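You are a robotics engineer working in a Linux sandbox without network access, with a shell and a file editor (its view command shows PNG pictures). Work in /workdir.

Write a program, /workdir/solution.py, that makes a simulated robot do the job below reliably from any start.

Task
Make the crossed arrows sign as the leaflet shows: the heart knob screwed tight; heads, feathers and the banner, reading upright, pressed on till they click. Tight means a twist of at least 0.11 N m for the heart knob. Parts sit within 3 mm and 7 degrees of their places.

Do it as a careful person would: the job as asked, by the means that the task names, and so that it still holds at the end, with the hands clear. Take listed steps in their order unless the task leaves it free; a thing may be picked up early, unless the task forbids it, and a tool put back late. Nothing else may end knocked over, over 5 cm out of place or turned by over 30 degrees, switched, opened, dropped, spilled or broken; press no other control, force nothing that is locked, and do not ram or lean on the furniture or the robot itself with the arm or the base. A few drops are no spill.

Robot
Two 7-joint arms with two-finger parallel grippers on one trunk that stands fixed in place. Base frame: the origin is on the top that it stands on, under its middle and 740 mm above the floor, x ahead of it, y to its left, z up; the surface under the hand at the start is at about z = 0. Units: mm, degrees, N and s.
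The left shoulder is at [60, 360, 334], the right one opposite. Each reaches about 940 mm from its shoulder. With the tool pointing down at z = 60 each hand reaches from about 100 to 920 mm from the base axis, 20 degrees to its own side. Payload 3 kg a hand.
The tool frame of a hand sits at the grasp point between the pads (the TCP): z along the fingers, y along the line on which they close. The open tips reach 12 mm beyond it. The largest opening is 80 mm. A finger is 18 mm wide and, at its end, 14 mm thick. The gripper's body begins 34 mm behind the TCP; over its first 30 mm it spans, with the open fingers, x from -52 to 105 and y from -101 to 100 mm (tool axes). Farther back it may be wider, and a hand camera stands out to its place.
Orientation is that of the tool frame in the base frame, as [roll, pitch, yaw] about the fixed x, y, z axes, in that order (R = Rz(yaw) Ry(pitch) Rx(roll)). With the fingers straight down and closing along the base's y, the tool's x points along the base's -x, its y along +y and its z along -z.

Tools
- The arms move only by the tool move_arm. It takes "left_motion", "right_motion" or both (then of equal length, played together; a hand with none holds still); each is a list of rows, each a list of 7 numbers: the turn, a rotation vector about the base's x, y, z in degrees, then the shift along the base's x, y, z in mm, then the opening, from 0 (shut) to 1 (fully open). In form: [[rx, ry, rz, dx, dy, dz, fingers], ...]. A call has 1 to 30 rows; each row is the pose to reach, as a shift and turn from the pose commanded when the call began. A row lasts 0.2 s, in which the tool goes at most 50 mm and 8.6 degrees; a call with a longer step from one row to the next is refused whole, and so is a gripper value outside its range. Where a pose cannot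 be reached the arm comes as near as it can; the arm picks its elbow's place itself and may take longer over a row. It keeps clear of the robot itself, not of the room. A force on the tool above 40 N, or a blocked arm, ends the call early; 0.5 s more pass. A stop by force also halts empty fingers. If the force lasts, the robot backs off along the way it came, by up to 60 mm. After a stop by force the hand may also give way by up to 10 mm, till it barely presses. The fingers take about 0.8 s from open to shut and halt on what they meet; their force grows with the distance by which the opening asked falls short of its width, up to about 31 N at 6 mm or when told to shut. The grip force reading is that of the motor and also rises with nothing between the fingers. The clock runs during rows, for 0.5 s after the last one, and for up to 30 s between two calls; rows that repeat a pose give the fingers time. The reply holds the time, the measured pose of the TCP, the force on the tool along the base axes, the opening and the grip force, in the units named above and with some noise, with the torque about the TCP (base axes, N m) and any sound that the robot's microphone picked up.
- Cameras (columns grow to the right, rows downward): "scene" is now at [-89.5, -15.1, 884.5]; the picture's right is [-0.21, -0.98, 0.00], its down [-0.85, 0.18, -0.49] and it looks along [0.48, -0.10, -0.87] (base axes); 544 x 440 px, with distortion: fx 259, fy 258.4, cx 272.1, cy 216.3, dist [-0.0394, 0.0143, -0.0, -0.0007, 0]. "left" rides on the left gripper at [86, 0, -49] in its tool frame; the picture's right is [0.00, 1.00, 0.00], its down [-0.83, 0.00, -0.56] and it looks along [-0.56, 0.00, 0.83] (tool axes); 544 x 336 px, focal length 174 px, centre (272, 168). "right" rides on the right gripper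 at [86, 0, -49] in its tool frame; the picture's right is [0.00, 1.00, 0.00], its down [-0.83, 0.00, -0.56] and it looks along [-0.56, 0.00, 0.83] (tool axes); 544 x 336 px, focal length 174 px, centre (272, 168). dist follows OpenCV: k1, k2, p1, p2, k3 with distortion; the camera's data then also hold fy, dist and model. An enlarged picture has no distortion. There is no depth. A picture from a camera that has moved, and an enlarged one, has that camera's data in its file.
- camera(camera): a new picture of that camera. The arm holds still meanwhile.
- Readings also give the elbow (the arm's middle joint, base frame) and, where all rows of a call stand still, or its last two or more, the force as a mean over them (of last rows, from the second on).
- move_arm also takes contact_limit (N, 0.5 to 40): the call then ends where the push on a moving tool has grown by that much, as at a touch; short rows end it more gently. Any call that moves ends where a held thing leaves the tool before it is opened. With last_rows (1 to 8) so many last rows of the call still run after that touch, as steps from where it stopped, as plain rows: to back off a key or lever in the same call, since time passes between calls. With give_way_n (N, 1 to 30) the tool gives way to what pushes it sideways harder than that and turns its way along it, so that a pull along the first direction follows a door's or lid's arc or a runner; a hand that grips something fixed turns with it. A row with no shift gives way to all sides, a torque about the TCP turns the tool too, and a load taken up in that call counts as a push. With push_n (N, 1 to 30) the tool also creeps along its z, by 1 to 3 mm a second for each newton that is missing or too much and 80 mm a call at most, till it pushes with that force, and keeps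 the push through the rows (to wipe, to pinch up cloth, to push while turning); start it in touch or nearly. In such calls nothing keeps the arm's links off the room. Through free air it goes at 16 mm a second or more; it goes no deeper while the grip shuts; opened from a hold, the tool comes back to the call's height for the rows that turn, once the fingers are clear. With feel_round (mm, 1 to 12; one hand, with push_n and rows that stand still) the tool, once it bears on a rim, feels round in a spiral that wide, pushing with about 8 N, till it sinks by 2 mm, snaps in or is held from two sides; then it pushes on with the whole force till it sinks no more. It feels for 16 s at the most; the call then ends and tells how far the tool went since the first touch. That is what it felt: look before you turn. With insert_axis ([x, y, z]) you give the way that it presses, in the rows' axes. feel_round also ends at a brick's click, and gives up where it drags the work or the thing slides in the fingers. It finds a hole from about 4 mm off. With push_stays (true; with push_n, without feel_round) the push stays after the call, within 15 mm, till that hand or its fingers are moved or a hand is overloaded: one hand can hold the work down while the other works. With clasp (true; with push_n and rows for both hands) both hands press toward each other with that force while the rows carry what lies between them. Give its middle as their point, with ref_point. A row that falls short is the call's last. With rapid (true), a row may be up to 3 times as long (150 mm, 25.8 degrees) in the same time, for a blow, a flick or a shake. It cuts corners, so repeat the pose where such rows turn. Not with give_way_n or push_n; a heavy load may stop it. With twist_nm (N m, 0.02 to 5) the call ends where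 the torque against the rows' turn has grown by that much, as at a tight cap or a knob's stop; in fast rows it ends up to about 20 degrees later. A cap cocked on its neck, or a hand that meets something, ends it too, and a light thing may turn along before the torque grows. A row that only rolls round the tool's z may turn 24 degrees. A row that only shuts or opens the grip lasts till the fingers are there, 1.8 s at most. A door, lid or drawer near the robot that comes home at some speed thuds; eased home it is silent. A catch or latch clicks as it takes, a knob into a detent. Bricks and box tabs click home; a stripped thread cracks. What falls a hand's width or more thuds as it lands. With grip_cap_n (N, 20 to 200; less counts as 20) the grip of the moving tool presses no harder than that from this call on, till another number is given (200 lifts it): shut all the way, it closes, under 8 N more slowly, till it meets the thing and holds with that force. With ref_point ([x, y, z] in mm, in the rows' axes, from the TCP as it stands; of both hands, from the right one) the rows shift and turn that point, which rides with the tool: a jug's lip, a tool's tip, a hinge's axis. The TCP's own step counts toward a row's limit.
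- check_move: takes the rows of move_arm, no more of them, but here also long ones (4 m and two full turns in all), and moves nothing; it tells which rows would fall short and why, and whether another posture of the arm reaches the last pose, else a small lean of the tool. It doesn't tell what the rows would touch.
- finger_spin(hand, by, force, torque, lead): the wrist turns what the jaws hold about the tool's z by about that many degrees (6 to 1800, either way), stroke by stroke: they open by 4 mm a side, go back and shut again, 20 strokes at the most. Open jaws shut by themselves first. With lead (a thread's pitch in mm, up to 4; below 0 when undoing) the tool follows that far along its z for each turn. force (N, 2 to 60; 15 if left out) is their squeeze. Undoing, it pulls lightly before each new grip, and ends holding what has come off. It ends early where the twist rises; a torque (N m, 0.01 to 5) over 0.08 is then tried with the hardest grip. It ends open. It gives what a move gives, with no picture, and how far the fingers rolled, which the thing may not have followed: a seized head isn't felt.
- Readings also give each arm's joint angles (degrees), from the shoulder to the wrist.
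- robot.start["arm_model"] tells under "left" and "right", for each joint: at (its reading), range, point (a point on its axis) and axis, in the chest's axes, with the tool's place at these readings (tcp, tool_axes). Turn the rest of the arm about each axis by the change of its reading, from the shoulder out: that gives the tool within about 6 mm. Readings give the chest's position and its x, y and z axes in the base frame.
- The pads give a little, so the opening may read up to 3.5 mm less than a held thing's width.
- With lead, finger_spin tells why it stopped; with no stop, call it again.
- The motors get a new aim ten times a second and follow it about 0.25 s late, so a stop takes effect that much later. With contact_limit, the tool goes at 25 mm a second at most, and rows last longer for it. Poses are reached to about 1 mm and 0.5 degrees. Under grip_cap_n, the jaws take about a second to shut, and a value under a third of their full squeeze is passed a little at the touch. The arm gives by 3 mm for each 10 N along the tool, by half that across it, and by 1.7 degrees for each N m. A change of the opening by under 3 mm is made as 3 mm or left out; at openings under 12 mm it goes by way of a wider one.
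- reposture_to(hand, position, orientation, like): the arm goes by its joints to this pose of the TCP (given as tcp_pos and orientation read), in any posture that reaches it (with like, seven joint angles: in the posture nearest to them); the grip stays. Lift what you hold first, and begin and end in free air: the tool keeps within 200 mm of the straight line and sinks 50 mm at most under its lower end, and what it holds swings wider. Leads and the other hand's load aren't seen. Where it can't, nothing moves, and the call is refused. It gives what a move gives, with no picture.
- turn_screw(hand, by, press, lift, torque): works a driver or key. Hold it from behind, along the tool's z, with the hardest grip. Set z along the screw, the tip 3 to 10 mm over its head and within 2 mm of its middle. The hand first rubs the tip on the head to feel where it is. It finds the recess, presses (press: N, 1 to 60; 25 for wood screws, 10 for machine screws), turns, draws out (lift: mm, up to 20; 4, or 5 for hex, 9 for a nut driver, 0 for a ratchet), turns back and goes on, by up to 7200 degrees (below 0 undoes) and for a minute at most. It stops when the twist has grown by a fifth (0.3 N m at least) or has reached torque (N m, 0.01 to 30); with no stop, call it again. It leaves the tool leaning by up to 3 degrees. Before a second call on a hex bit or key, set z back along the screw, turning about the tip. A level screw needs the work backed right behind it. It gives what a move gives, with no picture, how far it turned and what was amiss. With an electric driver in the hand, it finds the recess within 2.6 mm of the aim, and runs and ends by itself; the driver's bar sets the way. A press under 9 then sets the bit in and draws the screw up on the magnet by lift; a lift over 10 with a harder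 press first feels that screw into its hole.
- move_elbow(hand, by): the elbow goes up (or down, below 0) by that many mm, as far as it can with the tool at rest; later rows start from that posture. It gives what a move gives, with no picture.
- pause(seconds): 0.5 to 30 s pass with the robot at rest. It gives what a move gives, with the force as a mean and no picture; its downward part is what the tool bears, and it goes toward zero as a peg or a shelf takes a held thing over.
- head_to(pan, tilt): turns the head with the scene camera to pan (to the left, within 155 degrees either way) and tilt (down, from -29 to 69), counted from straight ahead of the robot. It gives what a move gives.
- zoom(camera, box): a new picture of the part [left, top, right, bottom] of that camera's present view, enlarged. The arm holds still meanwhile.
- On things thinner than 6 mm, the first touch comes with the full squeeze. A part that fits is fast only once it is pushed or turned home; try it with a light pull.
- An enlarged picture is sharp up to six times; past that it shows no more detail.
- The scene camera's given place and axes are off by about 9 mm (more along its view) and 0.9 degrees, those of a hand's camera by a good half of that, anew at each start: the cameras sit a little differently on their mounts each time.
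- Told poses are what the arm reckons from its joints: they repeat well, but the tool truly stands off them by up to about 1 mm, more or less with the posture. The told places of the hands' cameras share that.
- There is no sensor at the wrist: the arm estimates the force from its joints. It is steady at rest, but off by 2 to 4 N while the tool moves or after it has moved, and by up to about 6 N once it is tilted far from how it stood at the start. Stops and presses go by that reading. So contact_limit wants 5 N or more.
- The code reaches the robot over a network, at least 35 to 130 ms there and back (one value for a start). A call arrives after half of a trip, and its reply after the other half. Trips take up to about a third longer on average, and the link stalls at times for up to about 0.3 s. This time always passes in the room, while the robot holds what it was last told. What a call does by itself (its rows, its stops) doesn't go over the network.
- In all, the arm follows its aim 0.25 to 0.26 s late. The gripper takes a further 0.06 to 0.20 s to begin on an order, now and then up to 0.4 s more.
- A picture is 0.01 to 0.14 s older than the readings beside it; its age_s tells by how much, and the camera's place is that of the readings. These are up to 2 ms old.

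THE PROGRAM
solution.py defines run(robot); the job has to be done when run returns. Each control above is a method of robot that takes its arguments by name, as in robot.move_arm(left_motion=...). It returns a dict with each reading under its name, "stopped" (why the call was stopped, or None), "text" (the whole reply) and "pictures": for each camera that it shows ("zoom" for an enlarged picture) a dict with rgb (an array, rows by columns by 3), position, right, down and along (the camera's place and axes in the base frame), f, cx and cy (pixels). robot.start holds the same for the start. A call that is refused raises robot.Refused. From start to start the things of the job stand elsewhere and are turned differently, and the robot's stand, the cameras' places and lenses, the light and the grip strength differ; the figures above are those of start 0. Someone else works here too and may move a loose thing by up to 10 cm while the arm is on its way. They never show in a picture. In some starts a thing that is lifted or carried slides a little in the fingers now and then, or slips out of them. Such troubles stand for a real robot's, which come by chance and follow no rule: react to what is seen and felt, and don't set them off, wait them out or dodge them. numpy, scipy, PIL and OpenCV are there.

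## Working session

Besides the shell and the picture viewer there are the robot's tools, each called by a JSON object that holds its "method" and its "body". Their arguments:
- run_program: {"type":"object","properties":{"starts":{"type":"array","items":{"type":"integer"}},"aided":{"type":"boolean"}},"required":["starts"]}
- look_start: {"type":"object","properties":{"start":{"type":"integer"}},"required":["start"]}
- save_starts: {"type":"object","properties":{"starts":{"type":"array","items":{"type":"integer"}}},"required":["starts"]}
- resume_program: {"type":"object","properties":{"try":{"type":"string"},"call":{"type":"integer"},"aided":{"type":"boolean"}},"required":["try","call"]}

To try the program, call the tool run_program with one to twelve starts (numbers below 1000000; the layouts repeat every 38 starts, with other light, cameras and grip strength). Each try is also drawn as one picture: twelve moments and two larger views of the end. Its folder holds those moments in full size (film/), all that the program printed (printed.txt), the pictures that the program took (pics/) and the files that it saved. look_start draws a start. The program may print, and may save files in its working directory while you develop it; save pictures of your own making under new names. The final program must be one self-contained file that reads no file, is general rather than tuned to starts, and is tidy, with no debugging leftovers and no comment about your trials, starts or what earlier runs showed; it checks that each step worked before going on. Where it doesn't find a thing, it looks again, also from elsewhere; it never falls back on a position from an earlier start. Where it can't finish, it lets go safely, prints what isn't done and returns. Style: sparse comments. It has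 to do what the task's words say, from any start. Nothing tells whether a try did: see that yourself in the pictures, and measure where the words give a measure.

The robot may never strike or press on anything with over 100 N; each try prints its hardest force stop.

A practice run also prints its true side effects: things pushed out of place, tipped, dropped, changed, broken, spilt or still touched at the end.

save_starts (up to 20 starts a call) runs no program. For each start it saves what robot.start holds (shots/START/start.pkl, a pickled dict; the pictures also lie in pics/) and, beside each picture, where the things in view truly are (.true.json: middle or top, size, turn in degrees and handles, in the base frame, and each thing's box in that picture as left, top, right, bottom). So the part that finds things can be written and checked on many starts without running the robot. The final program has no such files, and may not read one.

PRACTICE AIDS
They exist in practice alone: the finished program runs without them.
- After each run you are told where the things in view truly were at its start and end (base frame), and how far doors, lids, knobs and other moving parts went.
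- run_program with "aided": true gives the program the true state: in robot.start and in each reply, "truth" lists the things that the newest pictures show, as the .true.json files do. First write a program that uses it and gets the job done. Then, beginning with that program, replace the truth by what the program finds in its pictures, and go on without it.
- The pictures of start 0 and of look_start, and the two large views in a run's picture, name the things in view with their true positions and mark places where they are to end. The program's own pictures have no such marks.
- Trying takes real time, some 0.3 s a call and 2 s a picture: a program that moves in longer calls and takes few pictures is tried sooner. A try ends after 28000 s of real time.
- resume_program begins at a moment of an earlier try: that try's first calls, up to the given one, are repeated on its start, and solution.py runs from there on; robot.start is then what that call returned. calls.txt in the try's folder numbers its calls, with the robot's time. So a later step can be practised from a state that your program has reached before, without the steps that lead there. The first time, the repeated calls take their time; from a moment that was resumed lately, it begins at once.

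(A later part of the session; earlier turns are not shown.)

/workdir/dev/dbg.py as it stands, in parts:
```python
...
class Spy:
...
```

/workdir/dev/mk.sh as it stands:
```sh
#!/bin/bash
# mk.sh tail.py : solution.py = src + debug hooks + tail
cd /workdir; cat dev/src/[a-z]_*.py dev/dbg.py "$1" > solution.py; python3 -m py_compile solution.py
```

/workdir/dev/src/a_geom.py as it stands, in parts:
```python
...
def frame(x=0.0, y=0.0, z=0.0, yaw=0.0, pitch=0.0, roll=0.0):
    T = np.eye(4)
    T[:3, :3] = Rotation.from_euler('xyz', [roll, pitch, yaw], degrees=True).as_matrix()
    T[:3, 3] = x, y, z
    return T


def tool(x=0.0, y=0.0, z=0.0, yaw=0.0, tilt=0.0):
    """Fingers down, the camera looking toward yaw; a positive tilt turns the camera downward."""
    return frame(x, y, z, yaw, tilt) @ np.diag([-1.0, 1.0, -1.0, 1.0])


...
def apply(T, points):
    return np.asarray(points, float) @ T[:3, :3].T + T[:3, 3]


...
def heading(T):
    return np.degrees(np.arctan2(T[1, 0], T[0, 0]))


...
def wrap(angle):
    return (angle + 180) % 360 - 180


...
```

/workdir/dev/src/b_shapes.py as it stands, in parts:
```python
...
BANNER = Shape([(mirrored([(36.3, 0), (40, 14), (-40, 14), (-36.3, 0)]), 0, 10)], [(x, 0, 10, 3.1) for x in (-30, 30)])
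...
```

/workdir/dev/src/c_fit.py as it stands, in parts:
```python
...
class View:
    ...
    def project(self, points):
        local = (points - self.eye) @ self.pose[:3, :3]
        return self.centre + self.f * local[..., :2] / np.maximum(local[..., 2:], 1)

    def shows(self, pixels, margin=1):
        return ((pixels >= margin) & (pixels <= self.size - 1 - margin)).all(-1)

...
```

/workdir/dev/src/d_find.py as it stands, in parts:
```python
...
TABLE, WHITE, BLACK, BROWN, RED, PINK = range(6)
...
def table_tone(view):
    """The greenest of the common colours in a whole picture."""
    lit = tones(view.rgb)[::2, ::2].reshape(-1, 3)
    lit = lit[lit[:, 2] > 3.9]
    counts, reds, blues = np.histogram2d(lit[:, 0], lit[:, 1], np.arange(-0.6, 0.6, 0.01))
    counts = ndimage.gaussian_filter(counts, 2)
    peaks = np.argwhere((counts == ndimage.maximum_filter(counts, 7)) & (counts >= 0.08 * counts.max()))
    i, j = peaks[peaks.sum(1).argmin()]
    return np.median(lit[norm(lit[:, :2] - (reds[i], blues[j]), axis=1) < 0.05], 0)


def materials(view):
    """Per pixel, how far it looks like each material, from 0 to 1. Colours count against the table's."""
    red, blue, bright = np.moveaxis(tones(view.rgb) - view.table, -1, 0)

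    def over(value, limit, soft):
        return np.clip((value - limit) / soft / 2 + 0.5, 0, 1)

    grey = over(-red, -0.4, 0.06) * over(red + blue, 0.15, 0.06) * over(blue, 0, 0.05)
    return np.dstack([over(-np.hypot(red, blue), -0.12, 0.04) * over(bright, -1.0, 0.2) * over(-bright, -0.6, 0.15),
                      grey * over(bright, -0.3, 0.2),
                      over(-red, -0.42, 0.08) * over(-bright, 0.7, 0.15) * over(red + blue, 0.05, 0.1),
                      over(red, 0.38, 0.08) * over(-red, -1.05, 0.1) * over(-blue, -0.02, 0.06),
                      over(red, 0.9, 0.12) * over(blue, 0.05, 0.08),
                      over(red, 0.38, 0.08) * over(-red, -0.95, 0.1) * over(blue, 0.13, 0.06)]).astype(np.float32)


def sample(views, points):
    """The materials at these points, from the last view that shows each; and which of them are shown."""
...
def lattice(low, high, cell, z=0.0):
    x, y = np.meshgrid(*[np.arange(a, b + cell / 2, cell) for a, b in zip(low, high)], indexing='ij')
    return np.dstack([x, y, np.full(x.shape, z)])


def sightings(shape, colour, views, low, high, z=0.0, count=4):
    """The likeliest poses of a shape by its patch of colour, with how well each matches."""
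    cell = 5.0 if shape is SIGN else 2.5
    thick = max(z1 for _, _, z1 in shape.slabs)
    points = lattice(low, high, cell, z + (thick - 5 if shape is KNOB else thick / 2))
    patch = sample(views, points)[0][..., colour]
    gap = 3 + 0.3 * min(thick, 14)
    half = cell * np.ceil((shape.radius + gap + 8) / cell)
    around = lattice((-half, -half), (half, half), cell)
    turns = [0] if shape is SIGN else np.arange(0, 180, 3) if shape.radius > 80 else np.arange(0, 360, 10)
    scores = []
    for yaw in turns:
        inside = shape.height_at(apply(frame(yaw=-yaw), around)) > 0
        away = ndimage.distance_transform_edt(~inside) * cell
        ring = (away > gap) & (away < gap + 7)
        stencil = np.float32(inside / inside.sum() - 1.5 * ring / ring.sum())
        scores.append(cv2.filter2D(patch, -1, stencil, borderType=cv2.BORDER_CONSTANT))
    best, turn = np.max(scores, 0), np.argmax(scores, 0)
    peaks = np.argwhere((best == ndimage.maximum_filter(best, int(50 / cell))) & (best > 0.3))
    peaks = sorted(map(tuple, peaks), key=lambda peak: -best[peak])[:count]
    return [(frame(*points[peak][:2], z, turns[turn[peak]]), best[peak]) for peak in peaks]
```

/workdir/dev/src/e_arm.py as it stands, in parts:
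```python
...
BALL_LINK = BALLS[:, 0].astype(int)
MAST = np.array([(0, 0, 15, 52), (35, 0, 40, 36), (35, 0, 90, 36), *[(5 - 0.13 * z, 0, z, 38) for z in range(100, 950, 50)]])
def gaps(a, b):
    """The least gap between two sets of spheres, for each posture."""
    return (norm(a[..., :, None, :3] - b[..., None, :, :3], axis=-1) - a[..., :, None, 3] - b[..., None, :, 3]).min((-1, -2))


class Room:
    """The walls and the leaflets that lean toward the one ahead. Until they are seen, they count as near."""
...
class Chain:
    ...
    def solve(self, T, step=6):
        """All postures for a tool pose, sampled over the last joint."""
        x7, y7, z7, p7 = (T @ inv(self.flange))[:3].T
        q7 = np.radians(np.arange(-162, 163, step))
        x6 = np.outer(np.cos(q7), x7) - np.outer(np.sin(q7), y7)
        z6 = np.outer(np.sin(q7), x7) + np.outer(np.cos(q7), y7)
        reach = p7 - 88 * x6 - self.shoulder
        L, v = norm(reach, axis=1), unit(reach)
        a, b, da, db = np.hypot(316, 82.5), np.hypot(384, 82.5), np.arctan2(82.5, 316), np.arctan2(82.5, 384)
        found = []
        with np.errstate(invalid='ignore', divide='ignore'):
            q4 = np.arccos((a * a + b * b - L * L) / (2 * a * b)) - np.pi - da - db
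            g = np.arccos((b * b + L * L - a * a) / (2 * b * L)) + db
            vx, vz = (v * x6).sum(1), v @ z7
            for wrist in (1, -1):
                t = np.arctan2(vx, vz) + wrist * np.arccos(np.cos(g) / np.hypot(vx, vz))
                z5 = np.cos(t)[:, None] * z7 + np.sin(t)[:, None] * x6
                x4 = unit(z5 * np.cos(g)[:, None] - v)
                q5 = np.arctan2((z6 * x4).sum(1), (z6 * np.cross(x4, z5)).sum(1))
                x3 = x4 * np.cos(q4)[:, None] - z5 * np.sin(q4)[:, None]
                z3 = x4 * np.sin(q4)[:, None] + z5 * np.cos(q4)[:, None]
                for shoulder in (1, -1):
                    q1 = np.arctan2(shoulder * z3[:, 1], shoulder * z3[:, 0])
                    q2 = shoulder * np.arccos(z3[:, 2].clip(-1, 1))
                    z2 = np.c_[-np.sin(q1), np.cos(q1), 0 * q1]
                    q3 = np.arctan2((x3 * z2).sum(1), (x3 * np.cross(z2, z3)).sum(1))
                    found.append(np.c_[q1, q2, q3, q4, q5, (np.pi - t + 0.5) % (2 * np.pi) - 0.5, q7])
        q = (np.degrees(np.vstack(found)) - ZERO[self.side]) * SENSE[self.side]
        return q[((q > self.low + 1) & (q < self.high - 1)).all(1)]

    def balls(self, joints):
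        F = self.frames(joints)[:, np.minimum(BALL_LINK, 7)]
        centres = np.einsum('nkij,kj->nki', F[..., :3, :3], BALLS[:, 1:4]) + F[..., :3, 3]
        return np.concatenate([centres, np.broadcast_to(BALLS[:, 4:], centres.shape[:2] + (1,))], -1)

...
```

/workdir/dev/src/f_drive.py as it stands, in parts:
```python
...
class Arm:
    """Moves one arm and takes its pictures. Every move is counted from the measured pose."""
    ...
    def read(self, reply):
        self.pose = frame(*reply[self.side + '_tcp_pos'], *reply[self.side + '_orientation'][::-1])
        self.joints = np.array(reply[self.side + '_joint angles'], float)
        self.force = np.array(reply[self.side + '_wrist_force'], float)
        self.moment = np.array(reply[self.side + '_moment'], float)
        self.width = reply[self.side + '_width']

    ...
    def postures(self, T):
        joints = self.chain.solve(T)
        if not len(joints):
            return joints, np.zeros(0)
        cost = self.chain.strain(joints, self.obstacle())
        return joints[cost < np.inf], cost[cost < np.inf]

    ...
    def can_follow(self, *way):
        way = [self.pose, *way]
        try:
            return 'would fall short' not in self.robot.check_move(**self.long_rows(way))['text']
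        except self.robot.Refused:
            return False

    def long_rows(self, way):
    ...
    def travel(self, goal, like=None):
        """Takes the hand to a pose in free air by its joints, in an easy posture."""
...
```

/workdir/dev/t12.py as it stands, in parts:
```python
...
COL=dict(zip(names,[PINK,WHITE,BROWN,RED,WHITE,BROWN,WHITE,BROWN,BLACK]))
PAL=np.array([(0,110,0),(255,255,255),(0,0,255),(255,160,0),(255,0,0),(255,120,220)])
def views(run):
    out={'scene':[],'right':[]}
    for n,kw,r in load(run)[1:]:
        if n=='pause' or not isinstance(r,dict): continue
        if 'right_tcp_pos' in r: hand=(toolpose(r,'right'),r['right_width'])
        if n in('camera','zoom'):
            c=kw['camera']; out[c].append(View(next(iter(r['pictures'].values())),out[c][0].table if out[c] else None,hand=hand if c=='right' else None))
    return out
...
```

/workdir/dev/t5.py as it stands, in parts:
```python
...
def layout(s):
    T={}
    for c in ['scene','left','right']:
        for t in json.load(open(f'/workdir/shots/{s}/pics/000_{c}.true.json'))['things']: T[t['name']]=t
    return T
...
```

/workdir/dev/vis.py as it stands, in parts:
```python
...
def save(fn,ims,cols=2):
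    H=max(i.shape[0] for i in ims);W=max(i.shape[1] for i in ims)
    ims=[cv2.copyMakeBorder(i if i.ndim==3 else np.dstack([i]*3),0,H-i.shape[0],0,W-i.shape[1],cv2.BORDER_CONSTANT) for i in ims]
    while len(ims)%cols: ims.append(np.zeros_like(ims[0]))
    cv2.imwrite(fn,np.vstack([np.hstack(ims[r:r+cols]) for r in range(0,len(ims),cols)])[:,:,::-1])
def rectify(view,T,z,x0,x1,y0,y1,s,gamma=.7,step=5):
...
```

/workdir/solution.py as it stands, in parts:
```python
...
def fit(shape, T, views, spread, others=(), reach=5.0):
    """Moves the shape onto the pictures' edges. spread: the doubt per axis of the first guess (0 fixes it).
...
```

```bash
cd /workdir; python3 - <<'E'
p='/workdir/dev/src/d_find.py'; s=open(p).read()
a=s.index("    grey = over("); b=s.index("                      over(red, 0.38, 0.08) * over(-red, -1.05")
s=s[:a]+'''    return np.dstack([over(-np.hypot(red, blue), -0.06, 0.02) * over(bright, -1.1, 0.2),
                      over(red + blue, 0.085, 0.03) * over(-red, -0.2, 0.04) * over(blue, 0.01, 0.02) * over(bright, -0.25, 0.15),
                      over(-red, -0.42, 0.08) * over(-bright, 0.7, 0.15) * over(red + blue, 0.07, 0.05),
'''+s[b:]
s=s.replace("(reds[i], blues[j]), axis=1) < 0.05]","(reds[i], blues[j]), axis=1) < 0.04]")
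s=s.replace('''    patch = sample(views, points)[0][..., colour]
''','''    found = sample(views, points)[0]
    patch, ground = found[..., colour], found[..., TABLE] + (colour != PINK) * found[..., PINK]
''')
s=s.replace('''        stencil = np.float32(inside / inside.sum() - 1.5 * ring / ring.sum())
        scores.append(cv2.filter2D(patch, -1, stencil, borderType=cv2.BORDER_CONSTANT))
''','''        own = mean_under(patch, inside / inside.sum() - 1.5 * ring / ring.sum())
        scores.append(own * (2 * mean_under(ground, ring / ring.sum())).clip(0, 1))
''')
s=s.replace('''def sightings(''','''def mean_under(image, weights):
    return cv2.filter2D(image, -1, np.float32(weights), borderType=cv2.BORDER_CONSTANT)


def sightings(''')
open(p,'w').write(s)
E
cat > dev/t15.py <<'E'
from t12 import *
ims=[];B=[]
for s in (2,3,7,18,20,27,30,32):
    V=views(f'018_start{s}'); T=layout(s); line=[]
    if s in(3,18,32):
      for c in V:
        m,seen=sample(V[c],lattice((-50,-950),(800,450),3.5)); ims.append((m@PAL+~seen[...,None]*60).clip(0,255).astype(np.uint8)[::-1,::-1])
    for n in names:
        o=[]
        for c in V:
            for P,sc in sightings(SH[n],COL[n],V[c],(0,-950),(700,450)):
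                d=norm(P[:2,3]-T[n]['centre'][:2]) if n in T else -1
                F,f=fit(SH[n],P,V[c][1:],(10,10,0,0,0,10),reach=7)
                if d<45 or f>.45: o.append('%s%s%d/%d'%(c[0],'*' if d<45 else '!',sc*100,f*100))
                if n=='word banner' and d<45 and f>.8:
                    if abs(wrap(heading(F)-T.get(n,{'yaw':0})['yaw']))>90: F=F@frame(yaw=180)
                    v=max(V[c][1:],key=lambda v:v.shows(v.project(apply(F,BANNER.corners))).all()); B.append(rectify(v,F,10,-42,42,-16,16,6))
        line.append(' '.join(o))
    print(s,' | '.join(line))
save('dev/v.png',ims+B[:3],3)
E
time python3 dev/t15.py
```

```text
2 s*79/29 r*30/46 | s*84/68 s!60/50 s!52/50 s!50/47 r!49/47 r!48/53 r!44/45 | s*84/72 r*88/63 | r*97/52 | s!59/47 s!53/45 r*99/90 r!50/50 r!45/49 | s*79/93 | s*98/72 | r*94/66 | r*77/60
3 s*55/32 r*66/30 | s*87/68 s!65/47 s!65/50 s!65/51 r!54/51 r!48/50 r!47/50 | r*84/65 | s!62/62 r*98/84 | s!51/49 r*96/93 r!46/55 r!39/45 | s*83/96 r*47/0 | s*86/86 | r*88/62 | s!58/45 r*81/83
7 s*54/24 r*74/37 | s*85/65 s!54/52 s!52/55 r!49/51 r!49/50 r!48/48 | r*82/67 | s*94/48 r*99/92 | r*94/73 r!45/50 | s*82/87 r*52/0 | s*95/75 | r*85/65 | s*74/63 r*79/95
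18 s*65/36 | s*86/55 s!50/46 s!50/48 s!48/48 | s*87/71 | s*98/80 r*97/62 | s*96/70 s!49/48 r*88/0 | s*95/91 | s*98/68 | s*91/70 r*58/0 | s*79/95
20 s*81/35 r*62/35 | s!53/46 s!52/49 s!51/50 r*93/69 r!49/47 r!46/49 r!46/48 | r*84/65 | s*99/34 s!64/45 r*99/75 | s!55/45 s!52/46 r*96/72 r!49/53 r!43/52 | s*81/93 | s*98/70 | r*88/67 | r*77/91
27 s*91/40 | s*88/73 s!54/49 s!53/49 s!50/51 | s*78/75 | s*99/97 r*92/41 | s!51/48 r*98/69 r!39/47 | s*75/99 | s*95/73 | s*69/53 r*90/42 | s*82/92 r*61/54
30 s*79/33 r*39/54 | s*88/81 s!55/51 s!50/49 s!50/47 r!44/54 r!41/59 r!38/48 | s*89/66 r*88/98 | s*79/30 s*61/42 r*99/55 | s!53/46 r*96/95 r!52/52 r!46/53 | s*74/89 r*55/0 r!45/54 | s*97/75 | r*91/85 | s*80/89 r*80/96 r!32/57
32 s*72/60 | s*90/65 s!55/49 s!51/51 s!50/53 | s*84/64 | s*98/92 s!57/52 r*63/0 | s*94/73 s!50/48 r*89/85 | s*92/89 | s*94/70 | s*71/60 r*91/85 | s*81/76
real	2m49.923s
user	3m16.031s
sys	0m2.867s
```

View /workdir/dev/v.png

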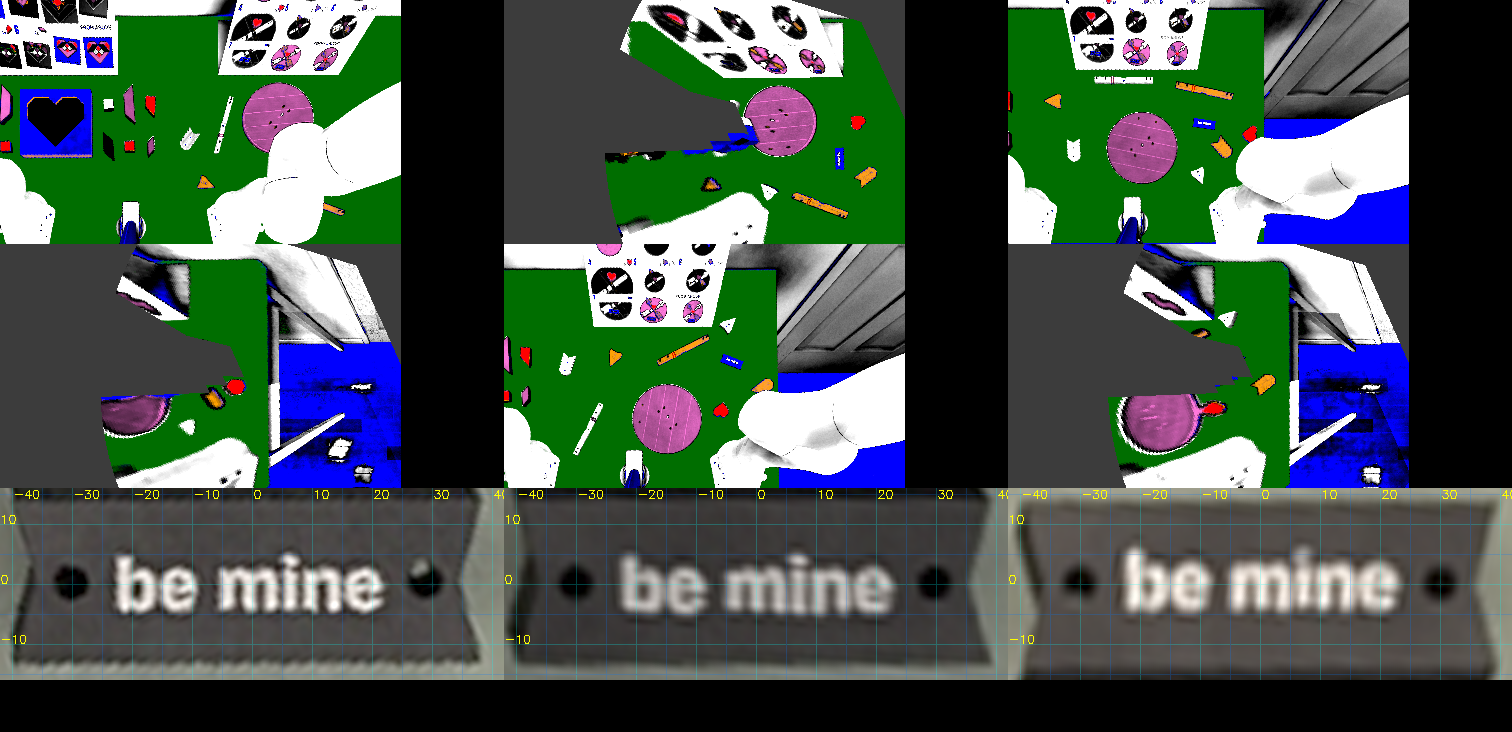

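```bash
cd /workdir; python3 - <<'E'
p='/workdir/dev/src/e_arm.py'; s=open(p).read()
s=s.replace("""        q7 = np.radians(np.arange(-162, 163, step))
""","""        outward = p7 - self.shoulder
        q7 = np.radians(wrap(np.degrees(np.arctan2(-outward @ y7, outward @ x7)) + np.arange(0, 360, step)))
""")
open(p,'w').write(s)
E
cat > dev/x6.py <<'E'
import re
def run(robot):
    robot=Spy(robot); room=Room(); room.foot[:]=520
    L,R=Arm(robot,'left',room),Arm(robot,'right',room); L.other,R.other=R,L
    def probe(tag,poses,stage,flip):
        q,c=R.postures(stage); f=(np.abs(q[:,4])>100)==flip
        if not f.any(): print(tag,'no posture'); return
        try: R.travel(stage,like=q[f][c[f].argmin()])
        except Trouble as e: print(tag,e); return
        txt=robot.check_move(**R.long_rows([R.pose,*poses]))['text']
        if tag in('mast 0','mast 90'): print(txt[:500])
        lo,hi=0,len(poses)
        while hi-lo>1:
            m=(lo+hi)//2
            if R.can_follow(*poses[:m+1]): lo=m
            else: hi=m
        T=poses[lo]; q=R.chain.solve(T)
        if not len(q): print(tag,lo,'no ik'); return
        q=q[norm(q-R.joints,axis=1).argmin()]; b=R.chain.balls(q[None]); o=b[:,BALL_LINK>=2]
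        print(tag,lo,T[:3,3].round(),'mast %.0f foot %.0f arm %.0f wrist %.0f'%(gaps(o,MAST)[0],gaps(o,R.chain.foot)[0],gaps(b[:,19:],b[:,:8])[0],gaps(b[:,BALL_LINK>=7],b[:,14:22])[0]),q.round())
    try:
        R.travel(tool(270,-835,330,114)); L.travel(tool(380,450,400,0))
        for yaw in (0,45,90,135,180):
            probe(f'mast {yaw}',[tool(x,-20,16,yaw) for x in range(270,50,-6)],tool(270,-20,100,yaw),False)
        for yaw in (0,90):
            probe(f'mastside {yaw}',[tool(70,y,16,yaw) for y in range(-130,-20,4)],tool(200,-130,100,yaw),True)
        def pol(r,az,z,yaw,t): return tool(60+r*np.cos(np.radians(az)),-360+r*np.sin(np.radians(az)),z,az+yaw,t)
        for yaw,t in ((0,0),(90,0),(180,0),(0,30),(45,30),(90,30),(0,45),(90,45)):
          for flip in (True,False)[:1+(t>0)]:
            r0=250 if flip else 300
            probe(f'base {yaw} {t} {flip}',[pol(r,-40,16,yaw,t) for r in range(r0,60,-6)],pol(r0-t*flip,-40,100,yaw,t),flip)
    except Exception: _tb.print_exc()
E
dev/mk.sh dev/x6.py
```

```text
(no output)
```

{"method": "run_program", "body": {"starts": [0]}}

```text
start 0: the program ran to its end; ended at 15 s after 5 calls; force stops 0; side effects: none; picture: runs/019_start0/film.png
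truly, at the start (base frame, mm): round sign middle [332.0, -38.0, 21.0], turned -87.0 degrees; white arrow shaft middle [290.0, 140.0, 12.0], turned -166.0 degrees; brown arrow shaft middle [332.0, -218.0, 12.0], turned 2.0 degrees; white arrow head middle [196.0, -312.0, 5.0], turned -54.0 degrees; white arrow feather middle [543.0, 300.0, 5.0], turned -99.0 degrees; brown arrow head middle [256.0, 288.0, 5.0], turned 144.0 degrees; brown arrow feather middle [325.0, -429.0, 5.0], turned 17.0 degrees; heart knob middle [628.0, -403.0, 13.0], turned -134.0 degrees; word banner middle [343.0, -339.0, 5.0], turned 26.0 degrees; leaflet middle [628.0, -63.0, 133.0], turned -90.0 degrees; light switch rocker middle [734.0, -500.0, 453.0], turned to 7.0 degrees (shut -7.0, open 7.0)
truly, at the end (base frame, mm): round sign middle [332.0, -38.0, 21.0], turned -87.0 degrees; white arrow shaft middle [290.0, 140.0, 12.0], turned -166.0 degrees; brown arrow shaft middle [332.0, -218.0, 12.0], turned 2.0 degrees; white arrow head middle [196.0, -312.0, 5.0], turned -54.0 degrees; white arrow feather middle [543.0, 300.0, 5.0], turned -99.0 degrees; brown arrow head middle [256.0, 288.0, 5.0], turned 144.0 degrees; brown arrow feather middle [325.0, -429.0, 5.0], turned 17.0 degrees; heart knob middle [628.0, -403.0, 13.0], turned -134.0 degrees; word banner middle [343.0, -339.0, 5.0], turned 26.0 degrees; leaflet middle [628.0, -63.0, 133.0], turned -90.0 degrees; pink long wedge block middle [428.0, 456.0, 9.0], turned 4.0 degrees; red short wedge block middle [421.0, 383.0, 9.0], turned -3.0 degrees; white square block middle [428.0, 527.0, 9.0], turned -176.0 degrees; red square block middle [283.0, 454.0, 9.0], turned -178.0 degrees; pink slim slant block middle [283.0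, 381.0, 9.0], turned 4.0 degrees; teal wide slant block middle [283.0, 527.0, 9.0], turned -176.0 degrees
truly, parts that move: light switch rocker turns from -7 (shut) to 7 (open) degrees: 7 at the start, 7 to 7 on the way, 7 at the end
   REFUSED 5 check_move 0 0 the rows must be a list of 1 to 30 entries
Traceback (most recent call last):
  File "solution.py", line 775, in run
    probe(f'mast {yaw}',[tool(x,-20,16,yaw) for x in range(270,50,-6)],tool(270,-20,100,yaw),False)
    ~~~~~^^^^^^^^^^^^^^^^^^^^^^^^^^^^^^^^^^^^^^^^^^^^^^^^^^^^^^^^^^^^^^^^^^^^^^^^^^^^^^^^^^^^^^^^^^
  File "solution.py", line 761, in probe
    txt=robot.check_move(**R.long_rows([R.pose,*poses]))['text']
        ~~~~~~~~~~~~~~~~^^^^^^^^^^^^^^^^^^^^^^^^^^^^^^^^
  File "solution.py", line 736, in f
    try: r = getattr(s._r, name)(**kw)
             ~~~~~~~~~~~~~~~~~~~^^^^^^
Refused: the rows must be a list of 1 to 30 entries
```

```bash
cd /workdir; sed -i 's/\[R.pose,\*poses\]))\[/[R.pose,poses[0],poses[-1]]))[/; s/R.can_follow(\*poses\[:m+1\])/R.can_follow(poses[0],poses[m])/' dev/x6.py; dev/mk.sh dev/x6.py
```

```text
(no output)
```

{"method": "run_program", "body": {"starts": [0]}}

```text
start 0: the program ran to its end; ended at 97 s after 128 calls; force stops 0; side effects: none; picture: runs/020_start0/film.png
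truly, at the start (base frame, mm): round sign middle [332.0, -38.0, 21.0], turned -87.0 degrees; white arrow shaft middle [290.0, 140.0, 12.0], turned -166.0 degrees; brown arrow shaft middle [332.0, -218.0, 12.0], turned 2.0 degrees; white arrow head middle [196.0, -312.0, 5.0], turned -54.0 degrees; white arrow feather middle [543.0, 300.0, 5.0], turned -99.0 degrees; brown arrow head middle [256.0, 288.0, 5.0], turned 144.0 degrees; brown arrow feather middle [325.0, -429.0, 5.0], turned 17.0 degrees; heart knob middle [628.0, -403.0, 13.0], turned -134.0 degrees; word banner middle [343.0, -339.0, 5.0], turned 26.0 degrees; leaflet middle [628.0, -63.0, 133.0], turned -90.0 degrees; light switch rocker middle [734.0, -500.0, 453.0], turned to 7.0 degrees (shut -7.0, open 7.0)
truly, at the end (base frame, mm): round sign middle [332.0, -38.0, 21.0], turned -87.0 degrees; white arrow shaft middle [290.0, 140.0, 12.0], turned -166.0 degrees; brown arrow shaft middle [332.0, -218.0, 12.0], turned 2.0 degrees; white arrow feather middle [543.0, 300.0, 5.0], turned -99.0 degrees; brown arrow head middle [256.0, 288.0, 5.0], turned 144.0 degrees; brown arrow feather middle [325.0, -429.0, 5.0], turned 17.0 degrees; heart knob middle [628.0, -403.0, 13.0], turned -134.0 degrees; word banner middle [343.0, -339.0, 5.0], turned 26.0 degrees; pink long wedge block middle [428.0, 456.0, 9.0], turned 4.0 degrees; red short wedge block middle [421.0, 383.0, 9.0], turned -3.0 degrees; white square block middle [428.0, 527.0, 9.0], turned -176.0 degrees; red square block middle [283.0, 454.0, 9.0], turned -178.0 degrees; pink slim slant block middle [283.0, 381.0, 9.0], turned 4.0 degrees; teal wide slant block middle [283.0, 527.0, 9.0], turned -176.0 degrees
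truly, parts that move: light switch rocker turns from -7 (shut) to 7 (open) degrees: 7 at the start, 7 to 7 on the way, 7 at the end
right hand would fall short: row 2 (row 2: the arm would meet the robot's body; short by 88.0 mm and 0.0 degrees; no clear posture reaches the last pose from here)
mast 0 21 [144. -20.  16.] mast -37 foot 183 arm 156 wrist 58 [ 76.  19.  -0. 161.   0.   0.  76.]
mast 45 28 [102. -20.  16.] mast -15 foot 168 arm 149 wrist 61 [ 85.  18.   0. 162.   8.  -1.  32.]
right hand would fall short: row 2 (row 2: the arm would meet the robot's body; short by 80.0 mm and 0.0 degrees; no clear posture reaches the last pose from here)
mast 90 23 [132. -20.  16.] mast -27 foot 170 arm 154 wrist 61 [ 78.  19.  -0. 162.  -0.  -0. -12.]
mast 135 31 [ 84. -20.  16.] mast -36 foot 175 arm 147 wrist 42 [ 88.  18.   0. 163.   8.  -1. -55.]
mast 180 31 [ 84. -20.  16.] mast -36 foot 164 arm 147 wrist 55 [  88.   18.    0.  163.    8.   -1. -100.]
mastside 0 21 [ 70. -46.  16.] mast -18 foot 136 arm 159 wrist 77 [ 107.   29.  -30.  143. -126.  -18. -152.]
mastside 90 1 [  70. -126.   16.] mast -13 foot 56 arm 78 wrist 77 [  89.   22.    6.  153.  157.   -6. -152.]
base 0 0 True 7 [ 219. -494.   16.] mast 345 foot 30 arm 55 wrist 77 [ -33.   20.    3.  158.  154.   -3. -144.]
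base 90 0 True 8 [ 215. -490.   16.] mast 352 foot 37 arm 52 wrist 65 [ -48.   20.   -3.  159. -154.   -2.   54.]
base 180 0 True 17 [ 173. -455.   16.] mast 347 foot 27 arm 44 wrist 50 [ -56.   17.    4.  167. -162.    4.  -30.]
base 0 30 True no posture
base 0 30 False 24 [ 180. -460.   16.] mast 283 foot 26 arm 34 wrist 50 [ 26.  20. -47. 172.  45.  33. -30.]
base 45 30 True no posture
base 45 30 False 26 [ 170. -453.   16.] mast 343 foot 32 arm -33 wrist 61 [-110.   28.   60.  173.  -77.   50.   26.]
base 90 30 True 9 [ 210. -486.   16.] mast 246 foot 33 arm 61 wrist 63 [  43.   48.  -58.  156. -130.  -17.   69.]
base 90 30 False 17 [ 212. -487.   16.] mast 289 foot 35 arm 6 wrist 65 [ 20.  18. -48. 172. -79.  16.   3.]
base 0 45 True no posture
base 0 45 False 28 [ 161. -445.   16.] mast 338 foot 33 arm 36 wrist 66 [-40.  16.  -0. 169.  -0.  40.  -0.]
base 90 45 True no posture
base 90 45 False 17 [ 212. -487.   16.] mast 1 foot 38 arm 77 wrist 49 [ 96.  69. -47. 167.  74.  46. -89.]
```

```bash
cd /workdir; sed -n '/^def run/,$p' runs/012_start0/solution.py | tail -32 | cut -c1-230; tail -12 runs/012_start0/printed.txt | cut -c1-200; cat dev/t7.py | head -30 | cut -c1-200
```

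```text
def run(robot):
    np.set_printoptions(precision=1,suppress=True,linewidth=150)
    h='right'
    b=B(robot); b.up(robot.pause(seconds=.5))
    def T(): print('   T',[(n[:11],b.truth[n]['centre'],b.truth[n]['yaw'],b.truth[n]['tilt']) for n in ('heart knob','round sign')], b.r['right_joint angles'])
    def level():
        R=pose(b.r,h)[1]; z=R.apply([0,0,1.]); return np.degrees(np.cross(z,[0,0,-1.]))
    side=None
    def ref():
        R=pose(b.r,h)[1]; return [float(x) for x in R.apply([0,4.9*side,0])]
    side=1
    for k in range(16):
        mv(b,h,[0,0,0],.8); mv(b,h,[0,0,22],.8,rv=level())
        mv(b,h,[0,0,0],.8,rv=(0,0,180),n=10); side=-side
        mv(b,h,[0,0,61-.5*k-tcp(b,h)[2]],.8,hold=1); mv(b,h,[0,0,0],0)
        if b.r['right_width']<40: print('lost'); return
        for j in range(2):
            r=mv(b,h,[0,0,0],0,rv=(0,0,-90),n=12,push_n=10,ref_point=ref(),tag='TURN',twist_nm=.35)
            T()
            if r['stopped']: break
        if r['stopped']: break
    for j in range(12):
        r=mv(b,h,[0,0,0],0,rv=(0,0,-4),n=3,hold=3,push_n=25,ref_point=ref(),tag='TURN'); T()
TURN mv [0. 0. 0.] [ 0.  0. -4.] {'push_n': 25, 'ref_point': [3.566086512520332, 3.3605099293441443, -6.000769315822033e-16]} | [325.0, -40.8, 52.7] [180.0, 0.0, 128.9] F [-1.1, -4.0, 23.5] M [0.31, -
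   T [('heart knob', [328.0, -36.0, 45.0], -178.0, 0), ('round sign', [328.0, -38.0, 21.0], -85.0, 0)] [94.5, 20.7, -35.8, 149.4, 42.1, 18.0, 70.9]
TURN mv [0. 0. 0.] [ 0.  0. -4.] {'push_n': 25, 'ref_point': [3.8133914277775034, 3.0770189824817553, 6.000769315822031e-16]} | [325.0, -40.2, 52.8] [180.0, 0.0, 125.4] F [0.0, -3.9, 27.4] M [-0.39, 0
   T [('heart knob', [329.0, -36.0, 45.0], 179.0, 0), ('round sign', [329.0, -38.0, 21.0], -85.0, 0)] [95.1, 20.9, -36.4, 149.3, 42.7, 18.2, 74.0]
TURN mv [0. 0. 0.] [ 0.  0. -4.] {'push_n': 25, 'ref_point': [3.9941261990699157, 2.838477744479127, 6.000769315822031e-16]} | [324.8, -39.9, 52.8] [-180.0, -0.1, 121.5] F [3.0, -1.9, 24.0] M [0.09, 0
   T [('heart knob', [328.0, -36.0, 45.0], 176.0, 0), ('round sign', [328.0, -38.0, 21.0], -86.0, 0)] [95.7, 21.1, -36.8, 149.2, 43.5, 18.4, 77.3]
TURN mv [0. 0. 0.] [ 0.  0. -4.] {'push_n': 25, 'ref_point': [4.177936805335053, 2.5602429671081492, -5.997914838407059e-16]} | [324.9, -39.7, 52.7] [180.0, -0.2, 117.7] F [-0.2, -4.4, 28.6] M [-0.2, 
   T [('heart knob', [329.0, -36.0, 45.0], 173.0, 0), ('round sign', [328.0, -38.0, 21.0], -86.0, 0)] [96.3, 21.3, -37.3, 149.1, 44.2, 18.6, 80.6]
TURN mv [0. 0. 0.] [ 0.  0. -4.] {'push_n': 25, 'ref_point': [4.338428766196638, 2.2777260240506356, 5.981977066471523e-16]} | [324.7, -39.5, 52.7] [180.0, -0.3, 113.9] F [3.7, -1.0, 27.0] M [-0.17, 0
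   T [('heart knob', [328.0, -36.0, 45.0], 169.0, 0), ('round sign', [328.0, -38.0, 21.0], -86.0, 0)] [96.8, 21.4, -37.6, 149.0, 45.0, 18.7, 83.7]
TURN mv [0. 0. 0.] [ 0.  0. -4.] {'push_n': 25, 'ref_point': [4.479844380647893, 1.9851937752213256, 6.013852610342596e-16]} | [324.6, -39.2, 52.6] [-179.8, -0.3, 109.8] F [0.5, -3.5, 24.0] M [-0.1, 0
   T [('heart knob', [328.0, -36.0, 45.0], 167.0, 0), ('round sign', [328.0, -38.0, 21.0], -86.0, 0)] [97.5, 21.7, -38.3, 148.8, 45.5, 19.3, 87.5]
from t6 import *
def bundle(mk,p,cases,names,ws=[1.2,1,.8,.6,.5,.4,.3,.3,.25,.2,.2,.2]):
    p=np.array(p,float); n=len(p); Ts=[c[1].copy() for c in cases]
    for it,w in enumerate(ws):
        A=np.zeros((n+6*len(cases),)*2); b=np.zeros(len(A)); tot=[]
        for ci,(V,_,*key) in enumerate(cases):
            sh=mk(p,*key); pert=[mk(p+1e-3*e,*key) for e in np.eye(n)]; T=Ts[ci]
            for v in V:
                eye=apply(inv(T),v.eye); loc,tan=sh.edges(eye); P=apply(T,loc); u=v.project(P); al=v.project(apply(T,loc+.1*tan))-u; px=v.depth(P)/v.f
                use=v.shows(u,3)&(norm(al,axis=1)*px>.025)&~v.hidden(P,[(sh,T)]); N=unit(al)[:,::-1]*(1,-1)
                J=np.zeros((len(P),len(A)))
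                for k,s2 in enumerate(pert):
                    l2=s2.edges(eye)[0]
                    if len(l2)==len(loc): J[:,k]=((v.project(apply(T,l2))-u)*N).sum(1)*px*1e3
                for k,d in enumerate(np.eye(6)/100): J[:,n+6*ci+k]=((v.project(apply(T@twist(d),loc))-u)*N).sum(1)*px*100
                wh,st=edge_peaks(v,u[use],N[use],max(3,2.5*w/np.median(px))); wh=wh*px[use,None]
                o=st*np.exp(-(wh/np.maximum(w,.7*px[use,None]))**2/2); aim=(o*wh).sum(1)/(o.sum(1)+1e-9); wt=o.sum(1)/(o.sum(1)+.15)/(.1**2+px[use]**2)
                A+=J[use].T*wt@J[use]; b+=J[use].T*wt@aim; tot.append((aim,wt))
        d=np.linalg.solve(A+np.eye(len(A))*.3,b); p+=d[:n]
        Ts=[T@twist(d[n+6*i:n+6*i+6]) for i,T in enumerate(Ts)]
    a,w=map(np.concatenate,zip(*tot)); print(dict(zip(names,p.round(2).tolist())),'rms',np.sqrt((a*a*w).sum()/w.sum()))
    for T in Ts: print('  ',xyz(T))
    return p,Ts
def mkshaft(p,white):
    lo,hi=(0,7) if white else (7,14); l,hw,r,tip=p[8:12]
    slabs=[(box(-100,-l,-hw,hw),0,14),(box(l,100,-hw,hw),0,14),(box(-l,l,-hw,hw),lo,hi)]
    return Shape(slabs,[(0,0,hi,p[12])],[(x,0,14,p[13],r,tip,2.5) for x in p[:4]],[((x,-8,14),(x,8,14)) for x in p[4:8]])
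def mksign(p):
    guides=apply(frame(yaw=45),[(x,y,0) for x in(-p[0],p[0]) for y in(-p[1],p[1])])
    pegs=[(x,y,18,27,3,1.2,2.5) for x,y,_ in guides]+[(x,p[4],18,27,2.5,1,2.5) for x in p[2:4]]+[(0,0,18,41,3,2.25,1)]
```

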